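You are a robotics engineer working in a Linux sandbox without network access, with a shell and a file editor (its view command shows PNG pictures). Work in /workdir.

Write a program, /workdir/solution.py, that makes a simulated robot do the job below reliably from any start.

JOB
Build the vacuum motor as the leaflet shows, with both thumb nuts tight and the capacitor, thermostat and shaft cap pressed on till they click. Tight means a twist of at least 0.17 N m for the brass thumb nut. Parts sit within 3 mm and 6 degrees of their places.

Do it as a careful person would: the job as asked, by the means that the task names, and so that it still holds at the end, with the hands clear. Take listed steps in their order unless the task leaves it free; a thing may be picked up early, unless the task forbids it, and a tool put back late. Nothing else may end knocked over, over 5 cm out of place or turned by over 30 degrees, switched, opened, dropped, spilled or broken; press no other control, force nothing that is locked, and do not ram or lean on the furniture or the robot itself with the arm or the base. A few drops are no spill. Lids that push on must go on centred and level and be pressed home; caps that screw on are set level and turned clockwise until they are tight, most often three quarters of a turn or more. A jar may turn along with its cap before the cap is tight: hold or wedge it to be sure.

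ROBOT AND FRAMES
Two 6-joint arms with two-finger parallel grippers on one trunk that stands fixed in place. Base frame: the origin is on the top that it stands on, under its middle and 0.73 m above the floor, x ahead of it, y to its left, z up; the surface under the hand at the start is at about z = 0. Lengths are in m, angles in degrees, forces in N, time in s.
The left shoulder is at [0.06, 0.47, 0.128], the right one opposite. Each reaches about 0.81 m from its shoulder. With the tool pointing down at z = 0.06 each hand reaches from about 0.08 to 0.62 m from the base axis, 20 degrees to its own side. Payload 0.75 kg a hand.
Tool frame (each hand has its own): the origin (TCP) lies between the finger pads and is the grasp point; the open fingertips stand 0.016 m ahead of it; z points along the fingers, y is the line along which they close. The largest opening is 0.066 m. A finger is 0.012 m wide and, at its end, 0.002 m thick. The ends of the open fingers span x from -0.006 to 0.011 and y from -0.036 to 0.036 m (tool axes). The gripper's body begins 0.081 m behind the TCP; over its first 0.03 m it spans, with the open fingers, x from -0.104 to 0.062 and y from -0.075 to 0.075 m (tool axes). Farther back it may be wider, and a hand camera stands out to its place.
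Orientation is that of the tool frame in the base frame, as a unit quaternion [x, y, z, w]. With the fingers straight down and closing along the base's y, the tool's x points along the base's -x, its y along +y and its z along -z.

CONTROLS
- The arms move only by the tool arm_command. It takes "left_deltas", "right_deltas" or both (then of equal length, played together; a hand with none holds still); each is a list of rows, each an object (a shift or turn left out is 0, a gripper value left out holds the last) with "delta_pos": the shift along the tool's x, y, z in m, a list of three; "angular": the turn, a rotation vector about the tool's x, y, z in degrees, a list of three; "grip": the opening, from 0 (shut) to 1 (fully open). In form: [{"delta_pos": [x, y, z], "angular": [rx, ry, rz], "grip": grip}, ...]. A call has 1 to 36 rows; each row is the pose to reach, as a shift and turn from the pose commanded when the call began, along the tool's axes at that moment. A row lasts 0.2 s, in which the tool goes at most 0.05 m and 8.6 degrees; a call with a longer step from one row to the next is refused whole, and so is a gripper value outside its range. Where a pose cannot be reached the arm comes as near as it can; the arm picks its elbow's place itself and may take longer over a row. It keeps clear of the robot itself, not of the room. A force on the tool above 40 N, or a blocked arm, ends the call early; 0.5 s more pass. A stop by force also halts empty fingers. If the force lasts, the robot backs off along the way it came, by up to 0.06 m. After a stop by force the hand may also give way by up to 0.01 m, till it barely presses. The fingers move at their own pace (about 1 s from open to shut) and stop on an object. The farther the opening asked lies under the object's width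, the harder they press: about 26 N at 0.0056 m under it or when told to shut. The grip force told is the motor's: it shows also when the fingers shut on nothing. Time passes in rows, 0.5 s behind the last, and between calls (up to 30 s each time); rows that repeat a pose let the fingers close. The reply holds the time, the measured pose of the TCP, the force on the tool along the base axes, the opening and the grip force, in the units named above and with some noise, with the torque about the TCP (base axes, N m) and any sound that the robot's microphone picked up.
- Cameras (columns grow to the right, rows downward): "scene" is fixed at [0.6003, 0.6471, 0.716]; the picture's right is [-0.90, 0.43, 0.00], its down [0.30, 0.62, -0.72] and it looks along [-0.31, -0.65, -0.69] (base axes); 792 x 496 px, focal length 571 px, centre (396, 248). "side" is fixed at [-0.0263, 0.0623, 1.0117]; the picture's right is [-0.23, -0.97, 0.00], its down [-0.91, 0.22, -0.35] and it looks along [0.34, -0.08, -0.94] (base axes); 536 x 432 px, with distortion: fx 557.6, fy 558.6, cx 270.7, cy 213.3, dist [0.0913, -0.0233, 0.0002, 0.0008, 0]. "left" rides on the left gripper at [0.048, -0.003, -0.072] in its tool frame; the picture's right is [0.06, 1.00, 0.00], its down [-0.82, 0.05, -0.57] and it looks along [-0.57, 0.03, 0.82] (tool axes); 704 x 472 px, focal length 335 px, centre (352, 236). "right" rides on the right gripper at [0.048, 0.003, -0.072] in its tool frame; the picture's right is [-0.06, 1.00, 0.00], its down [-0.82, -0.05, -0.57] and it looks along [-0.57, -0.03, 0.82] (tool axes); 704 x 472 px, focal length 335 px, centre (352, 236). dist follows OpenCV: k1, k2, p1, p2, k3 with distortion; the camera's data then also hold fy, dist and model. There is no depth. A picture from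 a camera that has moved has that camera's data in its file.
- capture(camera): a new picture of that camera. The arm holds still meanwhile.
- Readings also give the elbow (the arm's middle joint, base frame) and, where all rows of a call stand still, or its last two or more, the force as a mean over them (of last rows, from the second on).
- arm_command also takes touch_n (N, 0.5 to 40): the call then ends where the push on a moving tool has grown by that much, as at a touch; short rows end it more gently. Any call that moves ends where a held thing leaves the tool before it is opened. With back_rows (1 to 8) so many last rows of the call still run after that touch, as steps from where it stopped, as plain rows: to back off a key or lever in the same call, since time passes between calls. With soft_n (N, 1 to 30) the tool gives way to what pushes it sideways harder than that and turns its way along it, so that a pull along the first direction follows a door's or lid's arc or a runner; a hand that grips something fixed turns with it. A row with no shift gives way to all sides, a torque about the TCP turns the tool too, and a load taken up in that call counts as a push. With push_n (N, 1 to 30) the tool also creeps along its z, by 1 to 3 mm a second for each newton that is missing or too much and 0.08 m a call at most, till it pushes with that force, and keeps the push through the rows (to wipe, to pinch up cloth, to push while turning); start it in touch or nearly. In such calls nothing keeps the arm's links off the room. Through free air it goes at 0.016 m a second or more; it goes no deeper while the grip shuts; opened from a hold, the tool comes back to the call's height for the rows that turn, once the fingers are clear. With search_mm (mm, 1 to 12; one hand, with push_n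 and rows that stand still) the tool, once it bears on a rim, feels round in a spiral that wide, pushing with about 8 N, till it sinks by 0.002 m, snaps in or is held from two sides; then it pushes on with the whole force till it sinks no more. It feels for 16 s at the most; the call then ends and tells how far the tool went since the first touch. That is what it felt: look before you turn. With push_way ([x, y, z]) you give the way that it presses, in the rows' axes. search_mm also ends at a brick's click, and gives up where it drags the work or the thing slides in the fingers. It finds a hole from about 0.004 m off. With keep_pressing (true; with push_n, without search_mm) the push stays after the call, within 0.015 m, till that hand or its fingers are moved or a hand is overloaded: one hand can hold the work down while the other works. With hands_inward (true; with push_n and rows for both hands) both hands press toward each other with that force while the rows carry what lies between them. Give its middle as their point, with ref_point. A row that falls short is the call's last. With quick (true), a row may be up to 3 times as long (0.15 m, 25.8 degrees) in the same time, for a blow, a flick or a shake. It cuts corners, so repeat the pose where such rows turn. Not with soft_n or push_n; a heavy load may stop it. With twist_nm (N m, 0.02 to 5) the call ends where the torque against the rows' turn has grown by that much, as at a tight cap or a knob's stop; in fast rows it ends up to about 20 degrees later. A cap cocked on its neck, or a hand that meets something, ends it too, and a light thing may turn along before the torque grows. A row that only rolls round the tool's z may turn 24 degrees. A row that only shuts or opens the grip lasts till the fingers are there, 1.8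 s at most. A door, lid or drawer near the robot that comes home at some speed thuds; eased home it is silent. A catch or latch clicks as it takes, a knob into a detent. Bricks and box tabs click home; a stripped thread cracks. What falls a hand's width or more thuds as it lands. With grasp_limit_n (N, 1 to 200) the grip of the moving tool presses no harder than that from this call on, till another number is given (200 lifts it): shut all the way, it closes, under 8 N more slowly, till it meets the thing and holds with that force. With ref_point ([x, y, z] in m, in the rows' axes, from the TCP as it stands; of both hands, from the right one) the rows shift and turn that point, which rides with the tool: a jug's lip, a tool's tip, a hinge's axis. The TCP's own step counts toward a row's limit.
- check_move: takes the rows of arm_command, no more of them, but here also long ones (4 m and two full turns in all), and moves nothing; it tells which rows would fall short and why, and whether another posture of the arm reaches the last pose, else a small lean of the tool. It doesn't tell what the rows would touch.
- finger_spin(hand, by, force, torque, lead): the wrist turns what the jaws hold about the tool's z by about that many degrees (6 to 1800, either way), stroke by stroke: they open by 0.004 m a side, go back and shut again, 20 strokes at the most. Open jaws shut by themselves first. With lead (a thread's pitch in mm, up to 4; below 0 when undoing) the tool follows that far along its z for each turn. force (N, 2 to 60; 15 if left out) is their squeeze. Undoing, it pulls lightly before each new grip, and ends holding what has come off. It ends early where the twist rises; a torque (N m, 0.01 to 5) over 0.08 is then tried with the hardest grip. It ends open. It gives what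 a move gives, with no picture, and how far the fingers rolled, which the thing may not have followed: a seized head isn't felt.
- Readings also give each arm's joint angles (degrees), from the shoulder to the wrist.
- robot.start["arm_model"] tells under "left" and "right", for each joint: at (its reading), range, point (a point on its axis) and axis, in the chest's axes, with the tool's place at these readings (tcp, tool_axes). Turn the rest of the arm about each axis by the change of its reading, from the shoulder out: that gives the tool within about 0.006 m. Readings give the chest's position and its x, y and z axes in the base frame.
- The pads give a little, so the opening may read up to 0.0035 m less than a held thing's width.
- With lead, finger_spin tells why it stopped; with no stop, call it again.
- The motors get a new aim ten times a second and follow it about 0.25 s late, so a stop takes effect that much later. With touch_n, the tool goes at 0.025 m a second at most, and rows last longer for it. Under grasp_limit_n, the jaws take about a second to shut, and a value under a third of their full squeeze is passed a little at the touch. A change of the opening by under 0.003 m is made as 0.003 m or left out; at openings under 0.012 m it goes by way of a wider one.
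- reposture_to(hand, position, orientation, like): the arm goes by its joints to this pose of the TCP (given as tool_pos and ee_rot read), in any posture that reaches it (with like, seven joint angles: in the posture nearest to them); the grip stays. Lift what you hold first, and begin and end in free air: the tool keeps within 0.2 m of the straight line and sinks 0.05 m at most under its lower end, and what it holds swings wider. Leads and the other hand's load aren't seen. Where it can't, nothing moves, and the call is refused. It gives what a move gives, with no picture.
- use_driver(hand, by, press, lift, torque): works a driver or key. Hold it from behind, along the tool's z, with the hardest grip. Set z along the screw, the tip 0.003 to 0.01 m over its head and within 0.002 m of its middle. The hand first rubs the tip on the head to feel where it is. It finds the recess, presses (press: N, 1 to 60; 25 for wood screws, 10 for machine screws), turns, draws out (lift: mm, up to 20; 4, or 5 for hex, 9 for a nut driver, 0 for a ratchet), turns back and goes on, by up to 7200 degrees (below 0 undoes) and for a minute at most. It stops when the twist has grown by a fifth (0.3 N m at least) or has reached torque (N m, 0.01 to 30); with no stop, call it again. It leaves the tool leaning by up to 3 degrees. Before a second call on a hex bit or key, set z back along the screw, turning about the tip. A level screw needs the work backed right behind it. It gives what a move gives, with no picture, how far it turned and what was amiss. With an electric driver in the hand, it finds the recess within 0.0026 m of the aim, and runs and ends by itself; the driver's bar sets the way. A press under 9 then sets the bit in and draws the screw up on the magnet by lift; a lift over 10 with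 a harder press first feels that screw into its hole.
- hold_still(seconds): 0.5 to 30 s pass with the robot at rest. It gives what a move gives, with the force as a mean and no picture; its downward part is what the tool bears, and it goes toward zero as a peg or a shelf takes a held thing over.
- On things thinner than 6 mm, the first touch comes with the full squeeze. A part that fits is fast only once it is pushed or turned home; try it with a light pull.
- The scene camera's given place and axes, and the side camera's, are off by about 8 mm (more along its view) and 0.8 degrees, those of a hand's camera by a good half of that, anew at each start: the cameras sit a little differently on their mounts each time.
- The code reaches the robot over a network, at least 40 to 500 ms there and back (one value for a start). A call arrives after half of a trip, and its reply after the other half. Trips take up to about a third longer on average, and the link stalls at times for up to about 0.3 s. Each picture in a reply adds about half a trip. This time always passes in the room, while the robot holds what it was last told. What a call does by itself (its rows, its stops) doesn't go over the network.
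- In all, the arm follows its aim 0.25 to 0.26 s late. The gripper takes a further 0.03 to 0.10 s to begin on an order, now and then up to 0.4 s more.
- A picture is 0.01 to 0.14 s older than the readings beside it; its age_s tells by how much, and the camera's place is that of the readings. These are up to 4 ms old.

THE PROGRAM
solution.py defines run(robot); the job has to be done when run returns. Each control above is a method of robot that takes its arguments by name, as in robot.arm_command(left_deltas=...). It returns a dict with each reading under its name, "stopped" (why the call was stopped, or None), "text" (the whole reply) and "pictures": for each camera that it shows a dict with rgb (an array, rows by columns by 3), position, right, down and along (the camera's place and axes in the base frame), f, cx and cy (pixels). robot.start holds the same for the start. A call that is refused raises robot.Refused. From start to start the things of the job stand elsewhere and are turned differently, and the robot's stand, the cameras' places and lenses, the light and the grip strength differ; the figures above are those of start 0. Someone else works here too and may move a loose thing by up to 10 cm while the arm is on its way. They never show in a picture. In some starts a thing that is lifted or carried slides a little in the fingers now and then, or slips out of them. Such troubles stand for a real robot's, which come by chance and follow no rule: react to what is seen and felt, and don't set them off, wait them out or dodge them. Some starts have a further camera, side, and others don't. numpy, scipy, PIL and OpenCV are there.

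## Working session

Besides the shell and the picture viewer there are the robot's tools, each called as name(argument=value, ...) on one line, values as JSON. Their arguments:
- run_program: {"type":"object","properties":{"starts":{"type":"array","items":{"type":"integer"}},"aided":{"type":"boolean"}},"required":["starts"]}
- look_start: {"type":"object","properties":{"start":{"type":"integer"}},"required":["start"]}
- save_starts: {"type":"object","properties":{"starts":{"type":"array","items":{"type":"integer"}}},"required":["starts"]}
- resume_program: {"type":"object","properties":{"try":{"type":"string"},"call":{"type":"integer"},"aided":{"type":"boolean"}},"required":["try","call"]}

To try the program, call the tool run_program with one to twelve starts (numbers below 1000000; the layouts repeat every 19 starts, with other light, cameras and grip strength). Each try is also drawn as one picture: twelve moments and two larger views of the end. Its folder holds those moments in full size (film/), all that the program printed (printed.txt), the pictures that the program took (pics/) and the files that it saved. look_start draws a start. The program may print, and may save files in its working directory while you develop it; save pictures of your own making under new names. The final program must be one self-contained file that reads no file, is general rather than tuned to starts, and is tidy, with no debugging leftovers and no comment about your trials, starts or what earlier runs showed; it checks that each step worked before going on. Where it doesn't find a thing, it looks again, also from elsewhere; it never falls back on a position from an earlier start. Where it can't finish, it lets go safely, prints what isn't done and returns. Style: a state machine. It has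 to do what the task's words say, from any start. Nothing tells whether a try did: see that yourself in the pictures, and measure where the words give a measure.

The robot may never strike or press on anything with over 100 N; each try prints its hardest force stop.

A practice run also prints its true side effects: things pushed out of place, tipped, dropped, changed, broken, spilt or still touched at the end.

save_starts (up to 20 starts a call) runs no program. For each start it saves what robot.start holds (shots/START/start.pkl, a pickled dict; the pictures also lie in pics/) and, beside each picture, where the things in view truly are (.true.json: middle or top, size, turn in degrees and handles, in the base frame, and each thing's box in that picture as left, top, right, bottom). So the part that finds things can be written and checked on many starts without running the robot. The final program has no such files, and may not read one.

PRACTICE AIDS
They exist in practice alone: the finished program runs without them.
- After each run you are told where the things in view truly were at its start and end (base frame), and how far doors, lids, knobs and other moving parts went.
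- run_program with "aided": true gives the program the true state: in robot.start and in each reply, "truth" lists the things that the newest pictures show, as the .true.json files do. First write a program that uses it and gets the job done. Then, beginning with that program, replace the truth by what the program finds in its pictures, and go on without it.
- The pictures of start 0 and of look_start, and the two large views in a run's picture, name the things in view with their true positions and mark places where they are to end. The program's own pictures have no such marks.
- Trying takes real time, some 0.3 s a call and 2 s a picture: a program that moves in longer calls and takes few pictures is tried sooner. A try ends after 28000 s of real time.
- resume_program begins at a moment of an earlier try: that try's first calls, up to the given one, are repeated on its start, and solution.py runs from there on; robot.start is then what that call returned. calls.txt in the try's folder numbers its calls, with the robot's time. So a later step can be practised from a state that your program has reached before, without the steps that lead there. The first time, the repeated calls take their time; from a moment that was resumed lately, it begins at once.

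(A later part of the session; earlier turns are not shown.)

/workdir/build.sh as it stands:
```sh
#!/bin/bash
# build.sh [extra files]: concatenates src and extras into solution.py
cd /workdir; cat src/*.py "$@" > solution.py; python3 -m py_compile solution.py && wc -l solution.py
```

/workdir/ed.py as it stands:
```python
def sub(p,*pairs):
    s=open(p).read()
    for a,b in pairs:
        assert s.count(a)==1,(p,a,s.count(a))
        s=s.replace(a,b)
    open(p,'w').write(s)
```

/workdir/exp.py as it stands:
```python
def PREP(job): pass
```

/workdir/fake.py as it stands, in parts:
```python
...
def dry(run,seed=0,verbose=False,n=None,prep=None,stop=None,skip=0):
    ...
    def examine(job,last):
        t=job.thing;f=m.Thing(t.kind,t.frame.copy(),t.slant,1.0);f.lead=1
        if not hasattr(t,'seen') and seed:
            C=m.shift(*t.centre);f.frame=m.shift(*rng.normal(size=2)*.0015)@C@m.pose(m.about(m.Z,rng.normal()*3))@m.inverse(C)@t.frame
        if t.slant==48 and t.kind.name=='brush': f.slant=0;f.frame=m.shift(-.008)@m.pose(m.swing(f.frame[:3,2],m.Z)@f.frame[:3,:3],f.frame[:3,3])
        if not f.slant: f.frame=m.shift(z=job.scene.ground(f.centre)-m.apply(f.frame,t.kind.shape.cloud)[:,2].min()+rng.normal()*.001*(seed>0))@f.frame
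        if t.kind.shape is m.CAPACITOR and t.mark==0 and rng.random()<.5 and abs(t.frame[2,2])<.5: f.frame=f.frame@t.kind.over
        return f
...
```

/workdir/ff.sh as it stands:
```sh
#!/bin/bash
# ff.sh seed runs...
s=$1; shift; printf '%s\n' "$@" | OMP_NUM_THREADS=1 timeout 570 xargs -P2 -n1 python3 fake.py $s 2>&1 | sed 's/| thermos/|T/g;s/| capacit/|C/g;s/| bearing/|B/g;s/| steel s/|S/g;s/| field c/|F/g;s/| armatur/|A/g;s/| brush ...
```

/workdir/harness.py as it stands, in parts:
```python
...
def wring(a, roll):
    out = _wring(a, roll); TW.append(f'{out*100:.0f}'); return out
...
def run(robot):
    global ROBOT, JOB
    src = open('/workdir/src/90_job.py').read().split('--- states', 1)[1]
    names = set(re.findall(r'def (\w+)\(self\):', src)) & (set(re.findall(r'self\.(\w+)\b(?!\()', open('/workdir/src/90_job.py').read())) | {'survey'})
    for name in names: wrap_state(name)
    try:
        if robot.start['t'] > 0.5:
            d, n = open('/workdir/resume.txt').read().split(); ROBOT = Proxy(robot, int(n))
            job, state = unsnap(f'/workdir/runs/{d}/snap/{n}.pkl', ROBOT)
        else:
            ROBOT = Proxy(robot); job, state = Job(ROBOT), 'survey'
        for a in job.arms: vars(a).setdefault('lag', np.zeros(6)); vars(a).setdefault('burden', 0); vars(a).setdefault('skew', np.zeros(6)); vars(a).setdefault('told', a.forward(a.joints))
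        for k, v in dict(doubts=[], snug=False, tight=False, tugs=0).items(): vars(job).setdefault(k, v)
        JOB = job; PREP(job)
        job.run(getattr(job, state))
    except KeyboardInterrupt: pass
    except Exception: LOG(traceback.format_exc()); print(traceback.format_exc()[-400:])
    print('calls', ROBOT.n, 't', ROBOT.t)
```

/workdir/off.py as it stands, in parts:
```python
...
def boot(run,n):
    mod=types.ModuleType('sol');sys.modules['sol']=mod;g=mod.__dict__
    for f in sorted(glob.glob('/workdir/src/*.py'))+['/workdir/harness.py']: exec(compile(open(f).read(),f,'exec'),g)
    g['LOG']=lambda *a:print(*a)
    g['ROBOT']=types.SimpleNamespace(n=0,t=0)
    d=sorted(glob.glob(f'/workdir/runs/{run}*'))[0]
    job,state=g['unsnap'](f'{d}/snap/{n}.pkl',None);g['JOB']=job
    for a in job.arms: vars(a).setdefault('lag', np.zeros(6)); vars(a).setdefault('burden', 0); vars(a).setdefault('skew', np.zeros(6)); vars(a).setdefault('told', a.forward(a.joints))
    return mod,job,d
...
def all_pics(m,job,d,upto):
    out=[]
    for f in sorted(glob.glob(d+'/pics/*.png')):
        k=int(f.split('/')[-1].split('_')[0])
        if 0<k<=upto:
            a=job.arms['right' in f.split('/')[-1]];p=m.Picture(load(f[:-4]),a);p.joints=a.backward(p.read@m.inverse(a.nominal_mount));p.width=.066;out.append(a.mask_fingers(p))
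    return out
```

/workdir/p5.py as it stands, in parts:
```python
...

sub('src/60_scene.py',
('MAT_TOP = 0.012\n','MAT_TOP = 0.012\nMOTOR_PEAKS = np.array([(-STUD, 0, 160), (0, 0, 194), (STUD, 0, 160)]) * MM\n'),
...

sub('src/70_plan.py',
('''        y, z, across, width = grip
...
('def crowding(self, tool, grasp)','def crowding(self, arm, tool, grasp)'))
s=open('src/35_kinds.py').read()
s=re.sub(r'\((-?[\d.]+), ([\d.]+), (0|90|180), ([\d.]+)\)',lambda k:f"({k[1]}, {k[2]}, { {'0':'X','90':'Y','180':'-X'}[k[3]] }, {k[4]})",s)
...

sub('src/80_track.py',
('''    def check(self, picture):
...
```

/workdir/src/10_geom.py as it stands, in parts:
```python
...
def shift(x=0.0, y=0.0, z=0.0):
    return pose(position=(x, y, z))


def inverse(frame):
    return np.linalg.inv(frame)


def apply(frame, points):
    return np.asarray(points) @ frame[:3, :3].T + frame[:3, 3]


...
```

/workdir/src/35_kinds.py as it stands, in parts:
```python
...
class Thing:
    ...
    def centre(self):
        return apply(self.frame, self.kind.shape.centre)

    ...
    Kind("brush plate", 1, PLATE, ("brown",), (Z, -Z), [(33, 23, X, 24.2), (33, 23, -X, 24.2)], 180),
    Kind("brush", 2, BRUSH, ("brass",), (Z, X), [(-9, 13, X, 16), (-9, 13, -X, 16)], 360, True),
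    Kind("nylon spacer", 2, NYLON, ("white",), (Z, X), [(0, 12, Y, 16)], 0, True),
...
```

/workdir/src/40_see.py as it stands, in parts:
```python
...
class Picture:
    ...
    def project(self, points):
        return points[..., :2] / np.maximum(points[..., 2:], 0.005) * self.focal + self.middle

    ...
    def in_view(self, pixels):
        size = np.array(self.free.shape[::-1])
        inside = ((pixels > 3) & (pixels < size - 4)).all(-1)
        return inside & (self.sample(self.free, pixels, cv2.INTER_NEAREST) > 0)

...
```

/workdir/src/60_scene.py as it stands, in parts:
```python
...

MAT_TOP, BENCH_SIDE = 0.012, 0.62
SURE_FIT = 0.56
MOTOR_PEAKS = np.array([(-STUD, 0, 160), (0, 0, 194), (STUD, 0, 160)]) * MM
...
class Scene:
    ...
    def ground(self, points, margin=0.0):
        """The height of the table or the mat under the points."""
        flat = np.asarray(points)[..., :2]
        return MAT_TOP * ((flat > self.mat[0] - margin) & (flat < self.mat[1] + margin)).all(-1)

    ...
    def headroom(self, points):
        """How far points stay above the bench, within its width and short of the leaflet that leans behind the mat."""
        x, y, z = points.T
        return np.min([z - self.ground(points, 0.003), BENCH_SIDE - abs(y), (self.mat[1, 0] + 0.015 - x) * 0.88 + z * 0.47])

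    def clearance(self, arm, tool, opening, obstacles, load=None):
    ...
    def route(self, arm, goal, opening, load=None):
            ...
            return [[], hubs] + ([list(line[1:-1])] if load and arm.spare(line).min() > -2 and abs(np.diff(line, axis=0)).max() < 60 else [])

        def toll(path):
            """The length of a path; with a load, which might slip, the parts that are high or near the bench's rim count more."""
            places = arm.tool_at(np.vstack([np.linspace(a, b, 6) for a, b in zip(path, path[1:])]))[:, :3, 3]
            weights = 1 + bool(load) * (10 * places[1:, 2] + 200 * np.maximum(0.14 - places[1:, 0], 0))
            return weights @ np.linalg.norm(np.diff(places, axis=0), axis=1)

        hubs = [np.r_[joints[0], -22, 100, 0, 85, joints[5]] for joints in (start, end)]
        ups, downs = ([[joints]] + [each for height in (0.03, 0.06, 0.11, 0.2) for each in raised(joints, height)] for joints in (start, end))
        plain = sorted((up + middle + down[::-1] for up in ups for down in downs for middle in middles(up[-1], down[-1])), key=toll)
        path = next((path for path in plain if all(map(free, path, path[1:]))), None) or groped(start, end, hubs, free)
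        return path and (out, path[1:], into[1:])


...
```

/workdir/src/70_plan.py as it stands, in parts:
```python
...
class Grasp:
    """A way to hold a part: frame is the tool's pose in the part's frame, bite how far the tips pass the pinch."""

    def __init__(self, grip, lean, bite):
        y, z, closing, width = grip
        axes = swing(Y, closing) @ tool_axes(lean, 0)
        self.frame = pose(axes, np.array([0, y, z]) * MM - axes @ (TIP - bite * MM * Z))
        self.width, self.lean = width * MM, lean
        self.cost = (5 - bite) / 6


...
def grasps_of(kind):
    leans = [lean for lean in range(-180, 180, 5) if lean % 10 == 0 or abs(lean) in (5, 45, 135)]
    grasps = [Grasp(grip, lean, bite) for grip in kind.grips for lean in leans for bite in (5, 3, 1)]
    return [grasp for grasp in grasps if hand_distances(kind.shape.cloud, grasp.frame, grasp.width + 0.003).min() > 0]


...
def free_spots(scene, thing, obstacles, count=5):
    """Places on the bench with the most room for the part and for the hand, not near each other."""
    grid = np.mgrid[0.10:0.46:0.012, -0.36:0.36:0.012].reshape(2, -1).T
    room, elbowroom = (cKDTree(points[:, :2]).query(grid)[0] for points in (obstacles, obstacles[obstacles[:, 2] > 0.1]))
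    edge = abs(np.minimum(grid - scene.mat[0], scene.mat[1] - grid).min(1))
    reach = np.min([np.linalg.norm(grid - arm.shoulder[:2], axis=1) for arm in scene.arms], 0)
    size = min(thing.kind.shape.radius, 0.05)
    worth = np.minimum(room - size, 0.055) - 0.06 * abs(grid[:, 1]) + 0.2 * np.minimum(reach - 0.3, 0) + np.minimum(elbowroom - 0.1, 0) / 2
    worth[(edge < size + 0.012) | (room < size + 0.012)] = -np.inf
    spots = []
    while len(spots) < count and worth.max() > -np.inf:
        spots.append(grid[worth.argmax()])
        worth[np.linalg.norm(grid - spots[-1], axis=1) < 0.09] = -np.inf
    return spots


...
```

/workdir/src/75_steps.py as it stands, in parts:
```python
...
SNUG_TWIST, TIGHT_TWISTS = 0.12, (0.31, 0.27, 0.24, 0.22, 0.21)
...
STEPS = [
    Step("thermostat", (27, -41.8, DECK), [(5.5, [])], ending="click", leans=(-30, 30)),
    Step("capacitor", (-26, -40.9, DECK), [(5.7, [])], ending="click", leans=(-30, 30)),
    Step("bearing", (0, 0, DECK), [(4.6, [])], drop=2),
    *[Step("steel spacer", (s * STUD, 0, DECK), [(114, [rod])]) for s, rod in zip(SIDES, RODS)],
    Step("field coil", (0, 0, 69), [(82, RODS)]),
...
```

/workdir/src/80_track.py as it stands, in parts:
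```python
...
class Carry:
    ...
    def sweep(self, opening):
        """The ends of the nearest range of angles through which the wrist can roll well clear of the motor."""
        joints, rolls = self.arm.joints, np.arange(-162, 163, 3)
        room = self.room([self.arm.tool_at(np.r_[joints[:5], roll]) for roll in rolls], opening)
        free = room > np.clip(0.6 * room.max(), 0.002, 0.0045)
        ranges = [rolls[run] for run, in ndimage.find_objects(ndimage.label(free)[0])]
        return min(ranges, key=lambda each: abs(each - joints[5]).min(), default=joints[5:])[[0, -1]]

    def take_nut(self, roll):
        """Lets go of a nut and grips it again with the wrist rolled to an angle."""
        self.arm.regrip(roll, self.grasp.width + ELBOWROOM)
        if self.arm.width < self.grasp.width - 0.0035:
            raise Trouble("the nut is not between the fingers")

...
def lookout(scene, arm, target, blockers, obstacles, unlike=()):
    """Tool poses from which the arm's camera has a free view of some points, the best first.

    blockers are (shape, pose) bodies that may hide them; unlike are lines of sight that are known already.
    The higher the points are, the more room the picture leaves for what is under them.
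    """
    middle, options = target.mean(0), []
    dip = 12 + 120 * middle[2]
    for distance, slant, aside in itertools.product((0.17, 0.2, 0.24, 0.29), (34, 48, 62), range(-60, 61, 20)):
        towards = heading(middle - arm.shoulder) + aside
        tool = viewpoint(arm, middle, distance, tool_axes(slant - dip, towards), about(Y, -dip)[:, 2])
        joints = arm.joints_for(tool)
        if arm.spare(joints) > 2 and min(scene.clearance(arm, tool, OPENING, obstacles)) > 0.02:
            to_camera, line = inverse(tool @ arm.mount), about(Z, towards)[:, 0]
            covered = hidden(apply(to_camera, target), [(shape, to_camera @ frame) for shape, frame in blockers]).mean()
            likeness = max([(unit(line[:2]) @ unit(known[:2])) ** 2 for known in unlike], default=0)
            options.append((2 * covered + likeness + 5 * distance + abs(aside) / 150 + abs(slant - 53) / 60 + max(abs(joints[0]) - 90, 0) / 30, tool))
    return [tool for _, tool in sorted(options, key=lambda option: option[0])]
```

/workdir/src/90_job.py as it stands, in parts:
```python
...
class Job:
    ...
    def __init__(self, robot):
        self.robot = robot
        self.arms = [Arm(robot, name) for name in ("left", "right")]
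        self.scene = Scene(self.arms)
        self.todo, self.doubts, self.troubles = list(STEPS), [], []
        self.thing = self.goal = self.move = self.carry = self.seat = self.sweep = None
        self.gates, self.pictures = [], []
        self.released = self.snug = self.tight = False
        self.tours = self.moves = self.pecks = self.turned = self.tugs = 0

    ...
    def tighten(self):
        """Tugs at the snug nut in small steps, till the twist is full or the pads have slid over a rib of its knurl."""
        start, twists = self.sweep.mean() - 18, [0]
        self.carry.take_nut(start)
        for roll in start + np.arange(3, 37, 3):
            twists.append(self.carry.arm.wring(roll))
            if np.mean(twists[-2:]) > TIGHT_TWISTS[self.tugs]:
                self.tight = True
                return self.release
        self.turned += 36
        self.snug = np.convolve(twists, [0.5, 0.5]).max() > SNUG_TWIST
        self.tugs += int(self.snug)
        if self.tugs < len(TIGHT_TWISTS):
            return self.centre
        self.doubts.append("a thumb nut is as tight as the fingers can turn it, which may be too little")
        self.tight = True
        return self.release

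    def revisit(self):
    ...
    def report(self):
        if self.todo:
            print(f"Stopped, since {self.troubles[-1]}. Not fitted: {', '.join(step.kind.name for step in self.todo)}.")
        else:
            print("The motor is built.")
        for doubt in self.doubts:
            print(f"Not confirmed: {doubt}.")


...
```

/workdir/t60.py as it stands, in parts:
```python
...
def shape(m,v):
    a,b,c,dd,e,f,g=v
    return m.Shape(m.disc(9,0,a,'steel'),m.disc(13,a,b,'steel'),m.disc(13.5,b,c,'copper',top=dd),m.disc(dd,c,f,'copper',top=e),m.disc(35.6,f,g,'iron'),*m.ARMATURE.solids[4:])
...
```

```bash
cd /workdir && cat src/30_parts.py; grep -l "slipped\|not in the fingers" runs/04[2-5]*/log.txt | while read f; do echo $f $(grep -B200 "TROUBLE the part slipped\|TROUBLE the part is not in the fingers" $f | grep "CHOOSE\|TROUBLE the part sl\|not in the fingers" | awk '{print $1,$3,$4,$5}' | tr '\n' ';' | cut -c1-300); done
```

```text
# ---------------------------------------------------------------- the parts, measured in millimetres

STUD, PIN, DECK = 38, 42.5, 44
STUD_HOLES = [(-STUD, 0, 3.4), (STUD, 0, 3.4)]


def frame_of_blocks(x, y, width, depth, wall, low, high, paint):
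    left, right, near, far = x - width / 2, x + width / 2, y - depth / 2, y + depth / 2
    return [block(xs, ys, low, high, paint) for xs, ys in (
        ((left, right), (near, near + wall)), ((left, right), (far - wall, far)),
        ((left, left + wall), (near, far)), ((right - wall, right), (near, far)))]


def windings(low, high):
    pieces = []
    for middle in (90, 270):
        angles = np.radians(middle + np.linspace(-55, 55, 5))
        for a, b in zip(angles, angles[1:]):
            corners = [(r * math.cos(t), r * math.sin(t)) for r, t in ((20.8, a), (27.8, a), (27.8, b), (20.8, b))]
            pieces.append(Solid(low, high, "copper", outline=corners))
    return pieces


def span(sign, a, b):
    return sorted((sign * a, sign * b))


SIDES = (-1, 1)
HOUSING = Shape(
    disc(127.7, 37.6, DECK, "grey", "steel", bore=9.6), disc(132.2, 10, 37.6, "steel"),
    disc(35.7, DECK, DECK + 4.6, "grey", bore=26.7),
    disc(22.7, DECK, DECK + 5.5, "black", bore=16.5, at=(27, -41.8)),
    *frame_of_blocks(-26, -40.9, 26.3, 19.4, 2.7, DECK, DECK + 5.7, "black"), step=2)
DRUM, SOCKETS = Shape(*HOUSING.solids[:3], step=2), Shape(*HOUSING.solids[3:])
RODS = [Shape(disc(5.1, DECK, 143.6, "steel", at=(s * STUD, 0)), disc(6, 143.6, 158, "steel", at=(s * STUD, 0))) for s in SIDES]
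THERMOSTAT = Shape(disc(15.6, 0, 17, "black"), disc(15.6, 17, 22, "steel"), step=1)
CAPACITOR = Shape(block((-10, 10), (-6.25, 6.25), 0, 24, "yellow"), step=1)
BEARING = Shape(disc(26, 0, 11.8, "steel", bore=21), disc(21, 0.1, 11.7, "red", bore=15),
                disc(15, 0, 11.8, "steel", bore=9.6), step=1)
SPACER = Shape(disc(16, 0, 32, "steel", bore=6.5), step=1)
COIL = Shape(plate([(46, 11), (24.7, 27.7)], 7, 29, "iron", holes=STUD_HOLES + [(0, 0, 19.5)]),
             *windings(0, 7), *windings(29, 36))
ARMATURE = Shape(
    disc(9, 0, 21.5, "steel"), disc(13, 21.5, 27.5, "steel"), disc(13.5, 27.5, 30.5, "copper", top=27),
    disc(27, 30.5, 40, "copper", top=31), disc(35.6, 40, 67, "iron"), disc(32.5, 67, 80.6, "copper", top=26),
    disc(22.3, 80.6, 105.7, "copper"), disc(9, 105.7, 160, "steel"))
PLATE = Shape(
    plate([(47, 9), (14, 24.1)], 17, 22, "brown", holes=STUD_HOLES + [(0, 0, 12.75)]),
    *[block((-12.1, 12.1), span(s, 20, 52), 17, 22, "brown") for s in SIDES],
    *[block(span(t, 8.5, 11.7), span(s, 16.2, 46), 22, 26.2, "brown") for s in SIDES for t in SIDES],
    *[disc(3.8, 22, 33, "brass", at=(0, s * PIN)) for s in SIDES],
    *[disc(16, 0, 17, "brown", at=(s * STUD, 0), bore=6.8) for s in SIDES])
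BRUSH = Shape(disc(16, 0, 17.8, "black", bore=5.5), block((-8, 8), (-24.5, -6), 0, 18, "brass"),
              block((-3.2, 3.2), (-29, -24.5), 3, 14, "black"), step=1)
NYLON = Shape(disc(16, 0, 18.6, "white", bore=6.4), step=1)
BRACKET = Shape(
    plate([(49, 10.1), (15, 26.7)], 0, 5.7, "grey", holes=STUD_HOLES + [(0, 0, 7.6)]),
    disc(35.8, 5.7, 10.4, "grey", bore=26.5), *[block((-12, 12), span(s, 21.9, 26.7), 5.7, 13.6, "grey") for s in SIDES])
NUT = Shape(disc(22, 10, 22, "brass", bore=5.8), disc(14.4, 0, 10, "brass", bore=5.8), step=1)
BLADE = np.array([(9.4, -1), (24.5, -1), (24.5, 1), (9.4, 1)])
FAN = Shape(disc(50, 0, 2.5, "white", bore=9.7), disc(19.2, 2.5, 24, "white", bore=9.7),
            *[Solid(2.5, 13.5, "white", outline=BLADE @ about(Z, angle)[:2, :2]) for angle in range(0, 360, 45)])
CAP = Shape(disc(17.2, 0, 10, "red", bore=9.6), disc(17.2, 10, 12.3, "red"), disc(17.2, 12.3, 14.6, "red", top=13.5), step=1)
STAND = Shape(disc(44, 0, 27, "wood", bore=10.2))


runs/042_start21/log.txt 495 CHOOSE nylon spacer;525 CHOOSE end bracket;563 CHOOSE thumb nut;768 TROUBLE the part;
runs/042_start22/log.txt 158 CHOOSE bearing cpu64;194 CHOOSE steel spacer;256 CHOOSE steel spacer;318 CHOOSE steel spacer;336 TROUBLE the part;341 TROUBLE the part;
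runs/042_start26/log.txt 497 CHOOSE nylon spacer;527 CHOOSE nylon spacer;558 CHOOSE end bracket;600 CHOOSE thumb nut;635 TROUBLE the part;703 CHOOSE thumb nut;715 TROUBLE the part;753 CHOOSE thumb nut;763 TROUBLE the part;799 CHOOSE thumb nut;851 TROUBLE the part;
runs/042_start32/log.txt 446 CHOOSE brush cpu166;474 CHOOSE brush cpu172;527 TROUBLE the part;1011 CHOOSE thumb nut;1299 TROUBLE the part;1497 TROUBLE the part;
runs/042_start35/log.txt 754 CHOOSE thumb nut;1130 TROUBLE the part;
runs/042_start36/log.txt 56 CHOOSE thermostat cpu52;110 CHOOSE capacitor cpu59;166 CHOOSE bearing cpu75;180 TROUBLE the part;536 CHOOSE brush cpu194;565 CHOOSE brush cpu200;595 CHOOSE nylon spacer;625 CHOOSE nylon spacer;655 CHOOSE end bracket;666 TROUBLE the part;1326 TROUBLE the part;1516 TROUBLE the part;
runs/044_start31/log.txt 681 CHOOSE steel spacer;716 CHOOSE field coil;749 CHOOSE armature cpu613;762 TROUBLE the part;
runs/044_start40/log.txt 965 CHOOSE bearing cpu255;1001 CHOOSE fan cpu268;1014 TROUBLE the part;
runs/045_start51/log.txt 165 CHOOSE bearing cpu100;197 CHOOSE steel spacer;247 CHOOSE steel spacer;281 CHOOSE steel spacer;319 CHOOSE field coil;331 TROUBLE the part;
runs/045_start53/log.txt 679 CHOOSE thumb nut;867 CHOOSE thumb nut;920 TROUBLE the part;
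runs/045_start56/log.txt 474 CHOOSE brush cpu215;503 CHOOSE brush cpu223;554 CHOOSE nylon spacer;567 TROUBLE the part;
runs/045_start57/log.txt 192 CHOOSE steel spacer;231 CHOOSE steel spacer;270 CHOOSE field coil;304 CHOOSE armature cpu115;349 CHOOSE armature cpu140;362 TROUBLE the part;457 CHOOSE brush plate;503 CHOOSE brush cpu211;533 CHOOSE brush cpu220;569 TROUBLE the part;642 CHOOSE nylon spacer;697 CHOOSE nylon spacer;728 CHOOSE end
runs/045_start58/log.txt 56 CHOOSE thermostat cpu61;120 CHOOSE capacitor cpu79;167 CHOOSE capacitor cpu130;239 CHOOSE bearing cpu153;258 TROUBLE the part;
runs/045_start59/log.txt 60 CHOOSE thermostat cpu68;72 TROUBLE the part;
```

```bash
cd /workdir && cat > t87.py <<'E'
from t63 import *
import cv2
rows=[]
for run in ['045_start49','045_start52','045_start54','045_start56','045_start57','045_start60']:
    d=sorted(glob.glob(f'runs/{run}*'))[0];n=sorted(int(f.split('/')[-1][:-4]) for f in glob.glob(d+'/snap/*.pkl'))[1]
    m,job,d=boot(run,n);P=all_pics(m,job,d,n)
    g=np.mgrid[-0.2:0.8:0.004,-0.9:0.9:0.004,0:1][...,0].transpose(1,2,0);im=np.zeros(g.shape);best=np.full(g.shape[:2],9.)
    for p in P:
        s=m.apply(m.inverse(p.camera),g);px=p.project(s);ok=p.in_view(px)&(s[...,2]>.05);dist=np.linalg.norm(s,axis=-1)
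        c=cv2.remap(np.asarray(p.rgb,np.float32),px[...,0].astype(np.float32),px[...,1].astype(np.float32),1);u=ok&(dist<best);im[u]=c[u];best[u]=dist[u]
    im=im[::-1,::-1].astype(np.uint8).copy()
    for y in (-.7,-.6,.6,.7): im[:,int((0.9-y)/.004)]=(255,0,255) if abs(y)>.65 else (0,255,255)
    rows.append(im)
cv2.imwrite('v/a.png',cv2.resize(np.vstack([np.hstack(rows[i:i+2]) for i in (0,2,4)]),None,fx=1.3,fy=1.3)[...,::-1])
E
python3 t87.py
```

```text
(no output)
```

View /workdir/v/a.png

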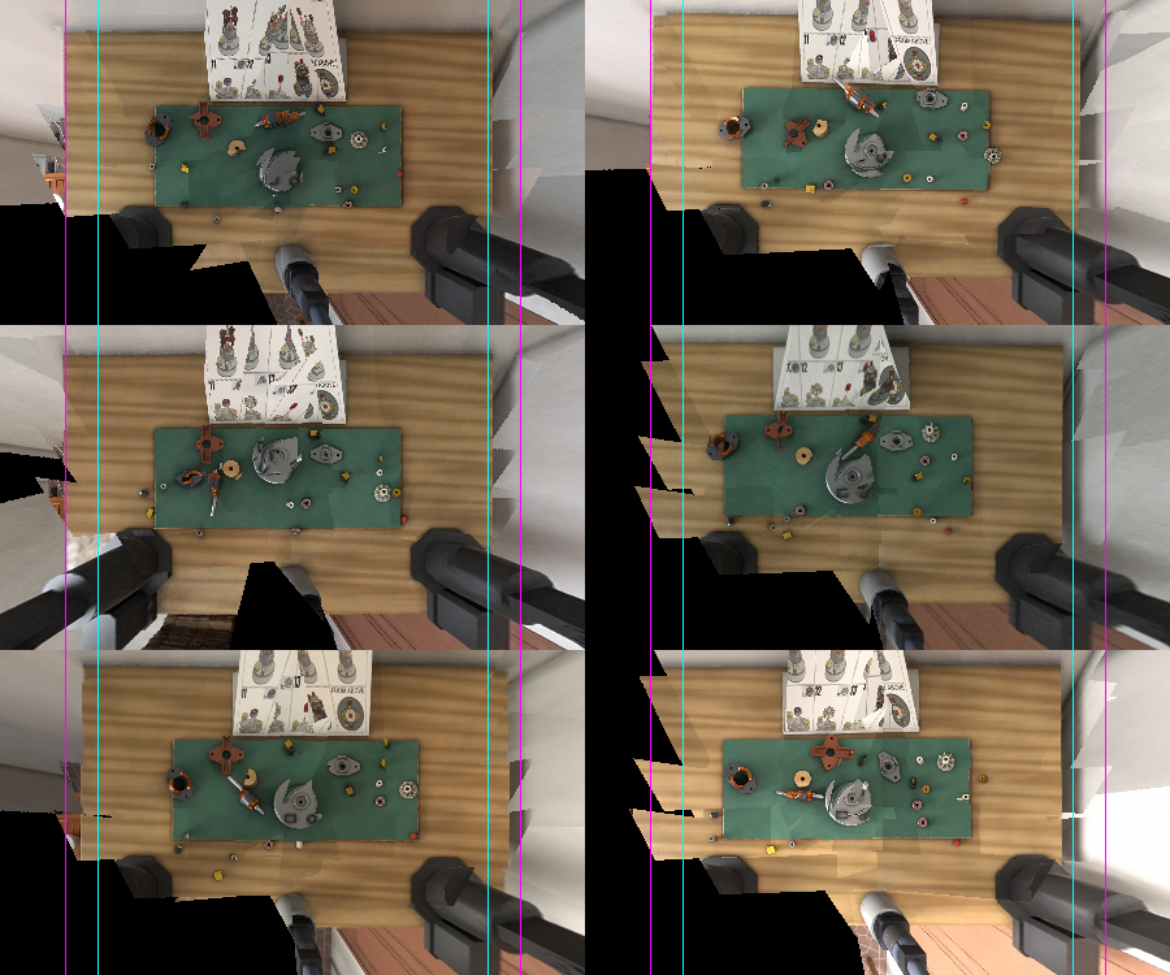

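```bash
cd /workdir && python3 - <<'E'
from ed import sub
sub('src/60_scene.py',
('''        x, y, z = points.T
        return np.min([z - self.ground(points, 0.003), BENCH_SIDE - abs(y), (self.mat[1, 0] + 0.015 - x) * 0.88 + z * 0.47])
''','''        (x, y, z), ((_, right), (far, left)) = points.T, self.mat
        return np.min([z - self.ground(points, 0.003), BESIDE_MAT + np.minimum(left - y, y - right), (far + 0.015 - x) * 0.88 + z * 0.47])
'''),
('MAT_TOP, BENCH_SIDE = 0.012, 0.62\n','MAT_TOP, BESIDE_MAT = 0.012, 0.31\n'))
sub('src/35_kinds.py',
('[(-9, 13, X, 16), (-9, 13, -X, 16)], 360','[(-9, 13, X, 16), (-9, 13, -X, 16), (-10.5, 9, Y, 37)], 360'))
sub('src/70_plan.py',
('''    """A way to hold a part: frame is the tool's pose in the part's frame, bite how far the tips pass the pinch."""

    def __init__(self, grip, lean, bite):''','''    """A way to hold a part: frame is the tool's pose in the part's frame, bite how far the tips pass the pinch."""

    def __init__(self, grip, lean, bite, narrowest):'''),
('self.cost = (5 - bite) / 6','self.cost = (5 - bite) / 6 + 3 * (width > 2 * narrowest)'),
('''    grasps = [Grasp(grip, lean, bite) for''','''    narrowest = min(width for *_, width in kind.grips)
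    grasps = [Grasp(grip, lean, bite, narrowest) for'''))
sub('src/80_track.py',
('itertools.product((0.17, 0.2, 0.24, 0.29), (34, 48, 62), range(-60, 61, 20))','itertools.product((0.17, 0.2, 0.24, 0.29), (34, 48, 62), range(-120, 121, 20))'))
sub('fake.py',
("if not f.slant: f.frame=m.shift(z=job.scene.ground(f.centre)-","if not f.slant: f.frame=m.shift(z=job.scene.ground(f.centre,.008*(t.centre[2]>.013))-"))
E
./ff.sh 1 045_start54 045_start49 045_start55 045_start58 045_start51 045_start50 045_start52 045_start53 045_start56 045_start57 045_start60 
```

```text
045_start49 1 cpu49 sim966 |T l40 ^15/7x15 l10* |C l-45 l10* |B l-40* ^30/21x11 |S l30* |S l20* |F l5* |A r-50* ^32/9x27 |P l10* |b r10* |b r30* |n l20* |n r10* |E r20* |N r10 ^27/20x12 l5* RRT4:0s sweep96 |N r5* sweep96 |B r20* |f r20* |c r20*
045_start54 1 cpu80 sim1166 |T l140 ^15/9x-1 l50 l10* |C l-120 l-40(7) ^18/11x22 l-50 RRT4:0s ^30/24x-5 <put_down 13s> l10* |B r40* ^25/15x25 |S l30* |S l30* |F l5* |A l40* ^33/9x27 |P l10* |b r10 l10* l10* ^29/10x24 |b r20* |n l10* |n r20* |E r50* |N r10 l10* sweep60 |N r10 l5* sweep96 |B l-30* |f r30* |c r30*
045_start55 1 cpu75 sim845 |T l-50 ^15/8x19 l10* |C l5 <plan 18s> l-45 l10* |B l-40* ^22/12x21 |S l30* |S l20* |F l10* |A l40* ^33/9x32 |P l20* |b r10* ^29/10x28 |b STUDY [plan! no grasp was found] |b STUDY [plan! no grasp was found] |b STUDY [plan! no grasp was found] |b STUDY [plan! no grasp was found] |b STUDY [plan! no grasp was found]
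045_start58 1 cpu88 sim1034 |T l-90 l-30* RRT5:2s ^20/9x17 |C l-40(7) RRT5:2s ^18/11x18 l10* |B r-30* ^30/20x12 |S l-40* |S l20* |F l5* |A l-50* ^32/9x27 |P l10* |b r0* ^26/7x23 |b l-70(6) <plan 11s> ^18/11x22 l-40(7) ^30/23x6 l0* l0* ^27/9x12 |n r30* ^29/8x16 |n r10* |E r10* |N r10* ^29/8x22 sweep60 |N r5* sweep102 |B r10* |f r10* |c r5*
045_start51 1 cpu75 sim1152 |T l90 l-45 l10* |C l45 ^26/20x10 <put_down 9s> r10* |B l40* ^31/20x27 <bring 7s> |S l30* |S l30* |F l5* |A l-80 l40* ^36/12x27 |P l10* ^32/8x23 |b r10* ^26/8x22 |b r-20* |n r20* |n r50* |E r20* |N r10 l5* ^30/8x20 sweep96 |N r140 r50 r5* sweep96 |B l20* |f r20* |c r20*
045_start50 1 cpu51 sim958 |T l50 l10* |C l50 l10* |B r30* ^22/12x19 |S l30* |S l40* |F l10* |A l-50* ^35/11x31 |P l20* |b l10* |b r-5* |n r20* |n r10* |E r10* |N r10* RRT3:0s ^31/9x32 sweep42 |N r5* sweep96 |B r20* |f r20* |c r10*
045_start52 1 cpu81 sim1035 |T l50 r10* |C l-80 <plan 21s> l-45 l10* |B l40* ^25/15x23 |S l30* |S l30* |F l5* |A l100 ^23/16x15 l40* ^33/9x15 |P l10* |b r30* ^28/9x26 |b r10 r-40* ^25/7x34 |n l30* |n r10* |E r20* |N l10* sweep102 |N r10* sweep90 |B r20* |f r20* |c r20*
045_start53 1 cpu80 sim1092 |T l-90 l-30* |C l-110 ^7/0x8 l-30* |B r40* ^22/12x17 |S l20* |S l30* |F l10* |A l100 ^17/10x11 l45* ^36/12x11 |P l30* |b r20* ^29/10x29 |b r10* ^26/7x29 |n r10* |n r20* ^29/8x30 |E r10 RRT4:0s ^24/17x10 l20* |N r10* sweep99 |N r140 r50 ^30/23x6 <put_down 16s> l5* sweep102 |B r20* |f r20* |c r20*
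045_start57 1 cpu66 sim1068 |T l60 l10* |C l-50 l10* |B l40* ^25/15x19 |S l30* |S l20* |F l10* |A l100 ^18/10x9 l45* ^33/9x11 |P l20* |b r-5* ^26/7x28 |b r20 ^30/22x14 r-5* |n l-70 <plan 7s> ^25/18x20 l40* |n r10* |E r10* |N r10* RRT3:0s ^31/9x32 sweep36 |N r5* sweep96 |B r10* |f r10* |c r10*
045_start56 1 cpu89 sim1144 |T l-130 <plan 7s> ^23/17x20 r50 l10* |C l-90 <plan 14s> l50 l10* |B l40* ^30/20x23 <bring 7s> |S l30* l30* |S l30* |F l5* |A l-80 ^24/16x26 l40* ^36/12x30 |P l10* ^32/8x28 |b l20* ^26/7x28 |b r40 l10* ^26/7x29 |n l30* |n r20* |E l30* |N l10* sweep99 |N r10 l5* sweep57 |B r30* |f r45* |c r30*
045_start60 1 cpu71 sim1143 |T l-45 l10* |C l50 l-90 <plan 12s> ^14/8x17 l-45 l10* |B l40* ^27/17x31 |S l30* |S l-40* |F l5* |A l45* ^31/7x32 |P l10* |b l0* ^29/10x29 |b r10 l0* ^29/10x16 |n r40* ^29/8x31 |n r20* |E r40* |N r10 l5* ^29/8x16 sweep96 |N r140 r60 ^14/7x24 l5* sweep63 |B l20* |f r45* |c r30*
```

```bash
cd /workdir && python3 - <<'E'
from ed import sub
sub('src/90_job.py',
('self.todo, self.doubts, self.troubles = list(STEPS), [], []','self.todo, self.doubts, self.troubles, self.twists = list(STEPS), [], [], []'),
('''        start, twists = self.sweep.mean() - 18, [0]
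        self.carry.take_nut(start)
        for roll in start + np.arange(3, 37, 3):
            twists.append(self.carry.arm.wring(roll))
            if np.mean(twists[-2:]) > TIGHT_TWISTS[self.tugs]:
                self.tight = True
                return self.release
        self.turned += 36
        self.snug = np.convolve(twists, [0.5, 0.5]).max() > SNUG_TWIST
        self.tugs += int(self.snug)
        if self.tugs < len(TIGHT_TWISTS):
            return self.centre
        self.doubts.append("a thumb nut is as tight as the fingers can turn it, which may be too little")
        self.tight = True
        return self.release
''','''        start, last, most = self.sweep.mean() - 18, 0, 0
        self.carry.take_nut(start)
        for roll in start + np.arange(3, 37, 3):
            twist = self.carry.arm.wring(roll)
            last, most = twist, max(most, (last + twist) / 2)
            if most > TIGHT_TWISTS[self.tugs]:
                break
        else:
            self.turned, self.snug = self.turned + 36, most > SNUG_TWIST
            self.tugs += int(self.snug)
            if self.tugs < len(TIGHT_TWISTS):
                return self.centre
            self.doubts.append("a thumb nut is as tight as the fingers can turn it, which may be too little")
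        self.tight = True
        self.twists.append(most)
        return self.release
'''),
('''            print("The motor is built.")''','''            print(f"The motor is built; the thumb nuts took {' and '.join(f'{twist:.2f}' for twist in self.twists)} N m.")'''))
sub('harness.py',("dict(doubts=[], snug","dict(twists=[], doubts=[], snug"))
sub('off.py',("    for a in job.arms: vars(a)","    vars(job).setdefault('twists',[])\n    for a in job.arms: vars(a)"))
sub('src/70_plan.py',
("+ np.minimum(elbowroom - 0.1, 0) / 2","+ np.minimum(elbowroom - 0.1, 0) / 2\n    worth += 0.3 * np.minimum(grid[:, 0] - 0.15, 0)"))
E
./ff.sh 2 045_start54 045_start49 045_start58 045_start51 045_start50 045_start52 045_start53 045_start56 045_start57 045_start60 045_start59
```

```text
045_start49 2 cpu45 sim972 |T l40 ^15/7x15 l10* |C l-45 l-45 l10* |B l-40* ^30/20x11 |S l30* |S l20* |F l5* |A r-50* ^32/9x27 |P l10* |b r10* ^26/8x20 |b r30* |n l20* |n r10* |E r20* |N r10 l5* ^30/8x19 sweep99 |N r5* sweep99 |B r20* |f r20* |c r20*
045_start54 2 cpu74 sim1230 |T l140 l60 l10* |C l-120 STUDY [plan! no grasp was found] |C STUDY l-40(11) ^17/10x20 l-40 l10* |B r40* ^25/15x25 |S l30* |S l30* |F l5* |A l40* ^33/9x26 |P l10* |b r10 l10* ^29/10x24 |b r20* |n l10* |n r20* |E r50* |N r10 l10* sweep63 |N r10 l5* sweep93 |B l-30* |f r30* |c r30*
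045_start58 2 cpu75 sim1042 |T l-90 l-30* RRT4:2s |C l-40(7) RRT4:1s ^17/11x12 l10* |B r-30* ^30/20x11 |S l-40* |S l20* |F l5* |A l-50* ^32/9x27 |P l10* |b r0* ^29/10x22 |b l-70(6) <plan 6s> r-45(7) ^24/17x25 r0* |n r30* ^30/8x16 |n r10* |E r10* |N r10* ^29/8x22 sweep54 |N r5* sweep99 |B r10* |f r10* |c r5*
045_start51 2 cpu64 sim1135 |T l90 l-45 l10* |C l-40 l50 l10* |B l40* ^27/17x27 |S l30* |S l30* |F l5* |A l-80 l40* ^36/12x27 |P l10* ^32/8x23 |b r10* ^26/8x21 |b r-20* |n r20* |n r50* |E r20* |N r10 l10* ^29/8x20 sweep93 |N r140 r50 r5* sweep99 |B l20* |f r20* |c r20*
045_start50 2 cpu53 sim961 |T l50 l10* |C l-40 l-45 l10* |B r30* RRT3:0s ^23/12x19 |S l30* |S l40* |F l10* |A l-50* ^35/11x31 |P l20* |b l10* |b r-5* |n r20* ^28/7x32 |n r10* |E r10* |N r10* RRT3:0s ^31/9x32 sweep45 |N r5* sweep99 |B r20* |f r20* |c r10*
045_start52 2 cpu69 sim1056 |T l45 r10* |C l-80 <plan 14s> r50 r10* ^24/13x25 |B l40* ^25/15x24 |S l30* |S l30* |F l5* |A l100 ^29/21x15 l45* ^33/9x16 |P l10* |b r30* ^33/14x24 |b r10 l0* ^32/14x16 |n l30* |n r10* |E r20* |N l10* sweep105 |N r10* sweep99 |B r20* |f r20* |c r20*
045_start53 2 cpu59 sim1109 |T l-90 l-30* ^30/20x6 |C l-110 l45 ^7/0x8 l10* ^21/10x13 |B r40* ^22/12x17 |S l20* |S l30* |F l10* |A l100 ^17/10x11 l45* ^36/12x11 |P l30* |b r20* ^29/10x28 |b r10* ^26/7x29 |n r10* |n r20* ^29/8x30 |E r5 l40* |N r10* sweep96 |N r140 r40 ^15/7x20 l5* sweep99 |B r20* |f r20* |c r20*
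045_start56 2 cpu77 sim1164 |T l-130 <plan 6s> ^23/17x20 r50 l10* |C l-180 <plan 15s> l50 l10* |B l40* ^30/20x23 |S l30* l30* |S l30* |F l5* |A l-80 ^28/21x26 l40* ^36/12x30 |P l10* ^33/8x28 |b l20* ^26/7x28 |b r40 l10* ^26/7x29 |n l30* |n r20* |E l30* |N l10* sweep99 |N r10 l5* sweep57 |B r30* |f r45* |c r30*
045_start57 2 cpu62 sim1092 |T l60 l10* |C l50 l50 ^30/22x-4 r10* |B l40* ^25/15x19 |S l30* |S l20* |F l10* |A l-80 l40* ^36/12x32 |P l20* |b r-5* ^26/7x28 |b r20 ^26/19x16 r-5* ^29/10x16 |n r-70 ^28/22x16 l50* |n r10* |E r10* r10* |N r10* RRT3:0s ^31/9x32 sweep42 |N r5* sweep96 |B r10* |f r10* |c r10*
045_start60 2 cpu76 sim1144 |T l-45 l10* |C l50 l-90 <plan 9s> l-90 <plan 8s> ^14/8x14 l-50 l10* |B l40* ^27/17x31 |S l30* |S l-40* |F l5* |A l45* ^33/9x32 |P l10* |b l0* ^29/10x29 |b r10 l0* ^29/10x16 |n r40* ^29/8x31 |n r20* |E r40* |N r10 l5* ^29/8x16 sweep102 |N r140 r60 l5* sweep60 |B l20* |f r45* |c r30*
045_start59 2 cpu80 sim1077 |T l50 l10* |C l-180 <plan 8s> l-180 <plan 8s> l90 <plan 8s> l50 l10* |B l40* ^27/17x28 <bring 8s> |S l30* |S l30* |F l5* |A r40* ^33/9x31 |P l10* ^32/8x28 |b l10* ^29/10x28 |b r10 l10* ^26/8x16 |n l30* |n r20* |E l10* |N l5* ^29/8x22 sweep99 |N r10 l5* sweep66 |B r30* |f l30* |c l30*
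```

```bash
cd /workdir && python3 - <<'E'
from ed import sub
sub('src/60_scene.py',("hubs = [np.r_[joints[0], -22,","hubs = [np.r_[np.clip(joints[0], -70, 70), -22,"))
E
./ff.sh 2 045_start57 045_start53 045_start56 045_start58; ./build.sh harness.py exp.py; cp -r src src_bak_046; df -h /workdir | tail -1
```

```text
045_start53 2 cpu59 sim1111 |T l-90 l-30* ^30/20x16 |C l-110 l45 ^7/0x8 l10* ^21/10x13 |B r40* ^22/12x17 |S l20* |S l30* |F l10* |A l100 ^17/10x11 l45* ^36/12x11 |P l30* |b r20* ^29/10x28 |b r10* ^26/7x29 |n r10* |n r20* ^29/8x30 |E r5 l40* |N r10* sweep96 |N r140 r40 ^15/7x20 l5* sweep99 |B r20* |f r20* |c r20*
045_start57 2 cpu64 sim1090 |T l60 l10* |C l50 l50 ^30/22x8 r10* |B l40* ^25/15x19 |S l30* |S l20* |F l10* |A l-80 l40* ^36/12x32 |P l20* |b r-5* ^26/7x28 |b r20 ^26/19x16 r-5* ^29/10x16 |n r-70 ^28/22x16 l50* |n r10* |E r10* r10* |N r10* RRT3:0s ^31/9x32 sweep42 |N r5* sweep96 |B r10* |f r10* |c r10*
045_start58 2 cpu80 sim1043 |T l-90 l-30* RRT4:1s ^26/15x18 |C l-40(7) RRT4:4s ^17/11x12 l10* |B r-30* ^30/20x15 |S l-40* |S l20* |F l5* |A l-50* ^32/9x27 |P l10* |b r0* ^29/10x22 |b l-70(6) <plan 7s> r-45(7) ^24/17x25 r0* |n r30* ^30/8x16 |n r10* |E r10* |N r10* ^29/8x22 sweep54 |N r5* sweep99 |B r10* |f r10* |c r5*
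045_start56 2 cpu89 sim1164 |T l-130 <plan 7s> ^23/17x20 r50 l10* |C l-180 <plan 17s> l50 l10* |B l40* ^30/20x23 <bring 7s> |S l30* l30* |S l30* |F l5* |A l-80 ^28/21x26 l40* ^36/12x30 |P l10* ^33/8x28 |b l20* ^26/7x28 |b r40 l10* ^26/7x29 |n l30* |n r20* |E l30* |N l10* sweep99 |N r10 l5* sweep57 |B r30* |f r45* |c r30*
2605 solution.py
/dev/vda        252G   12G   70G  15% /
```

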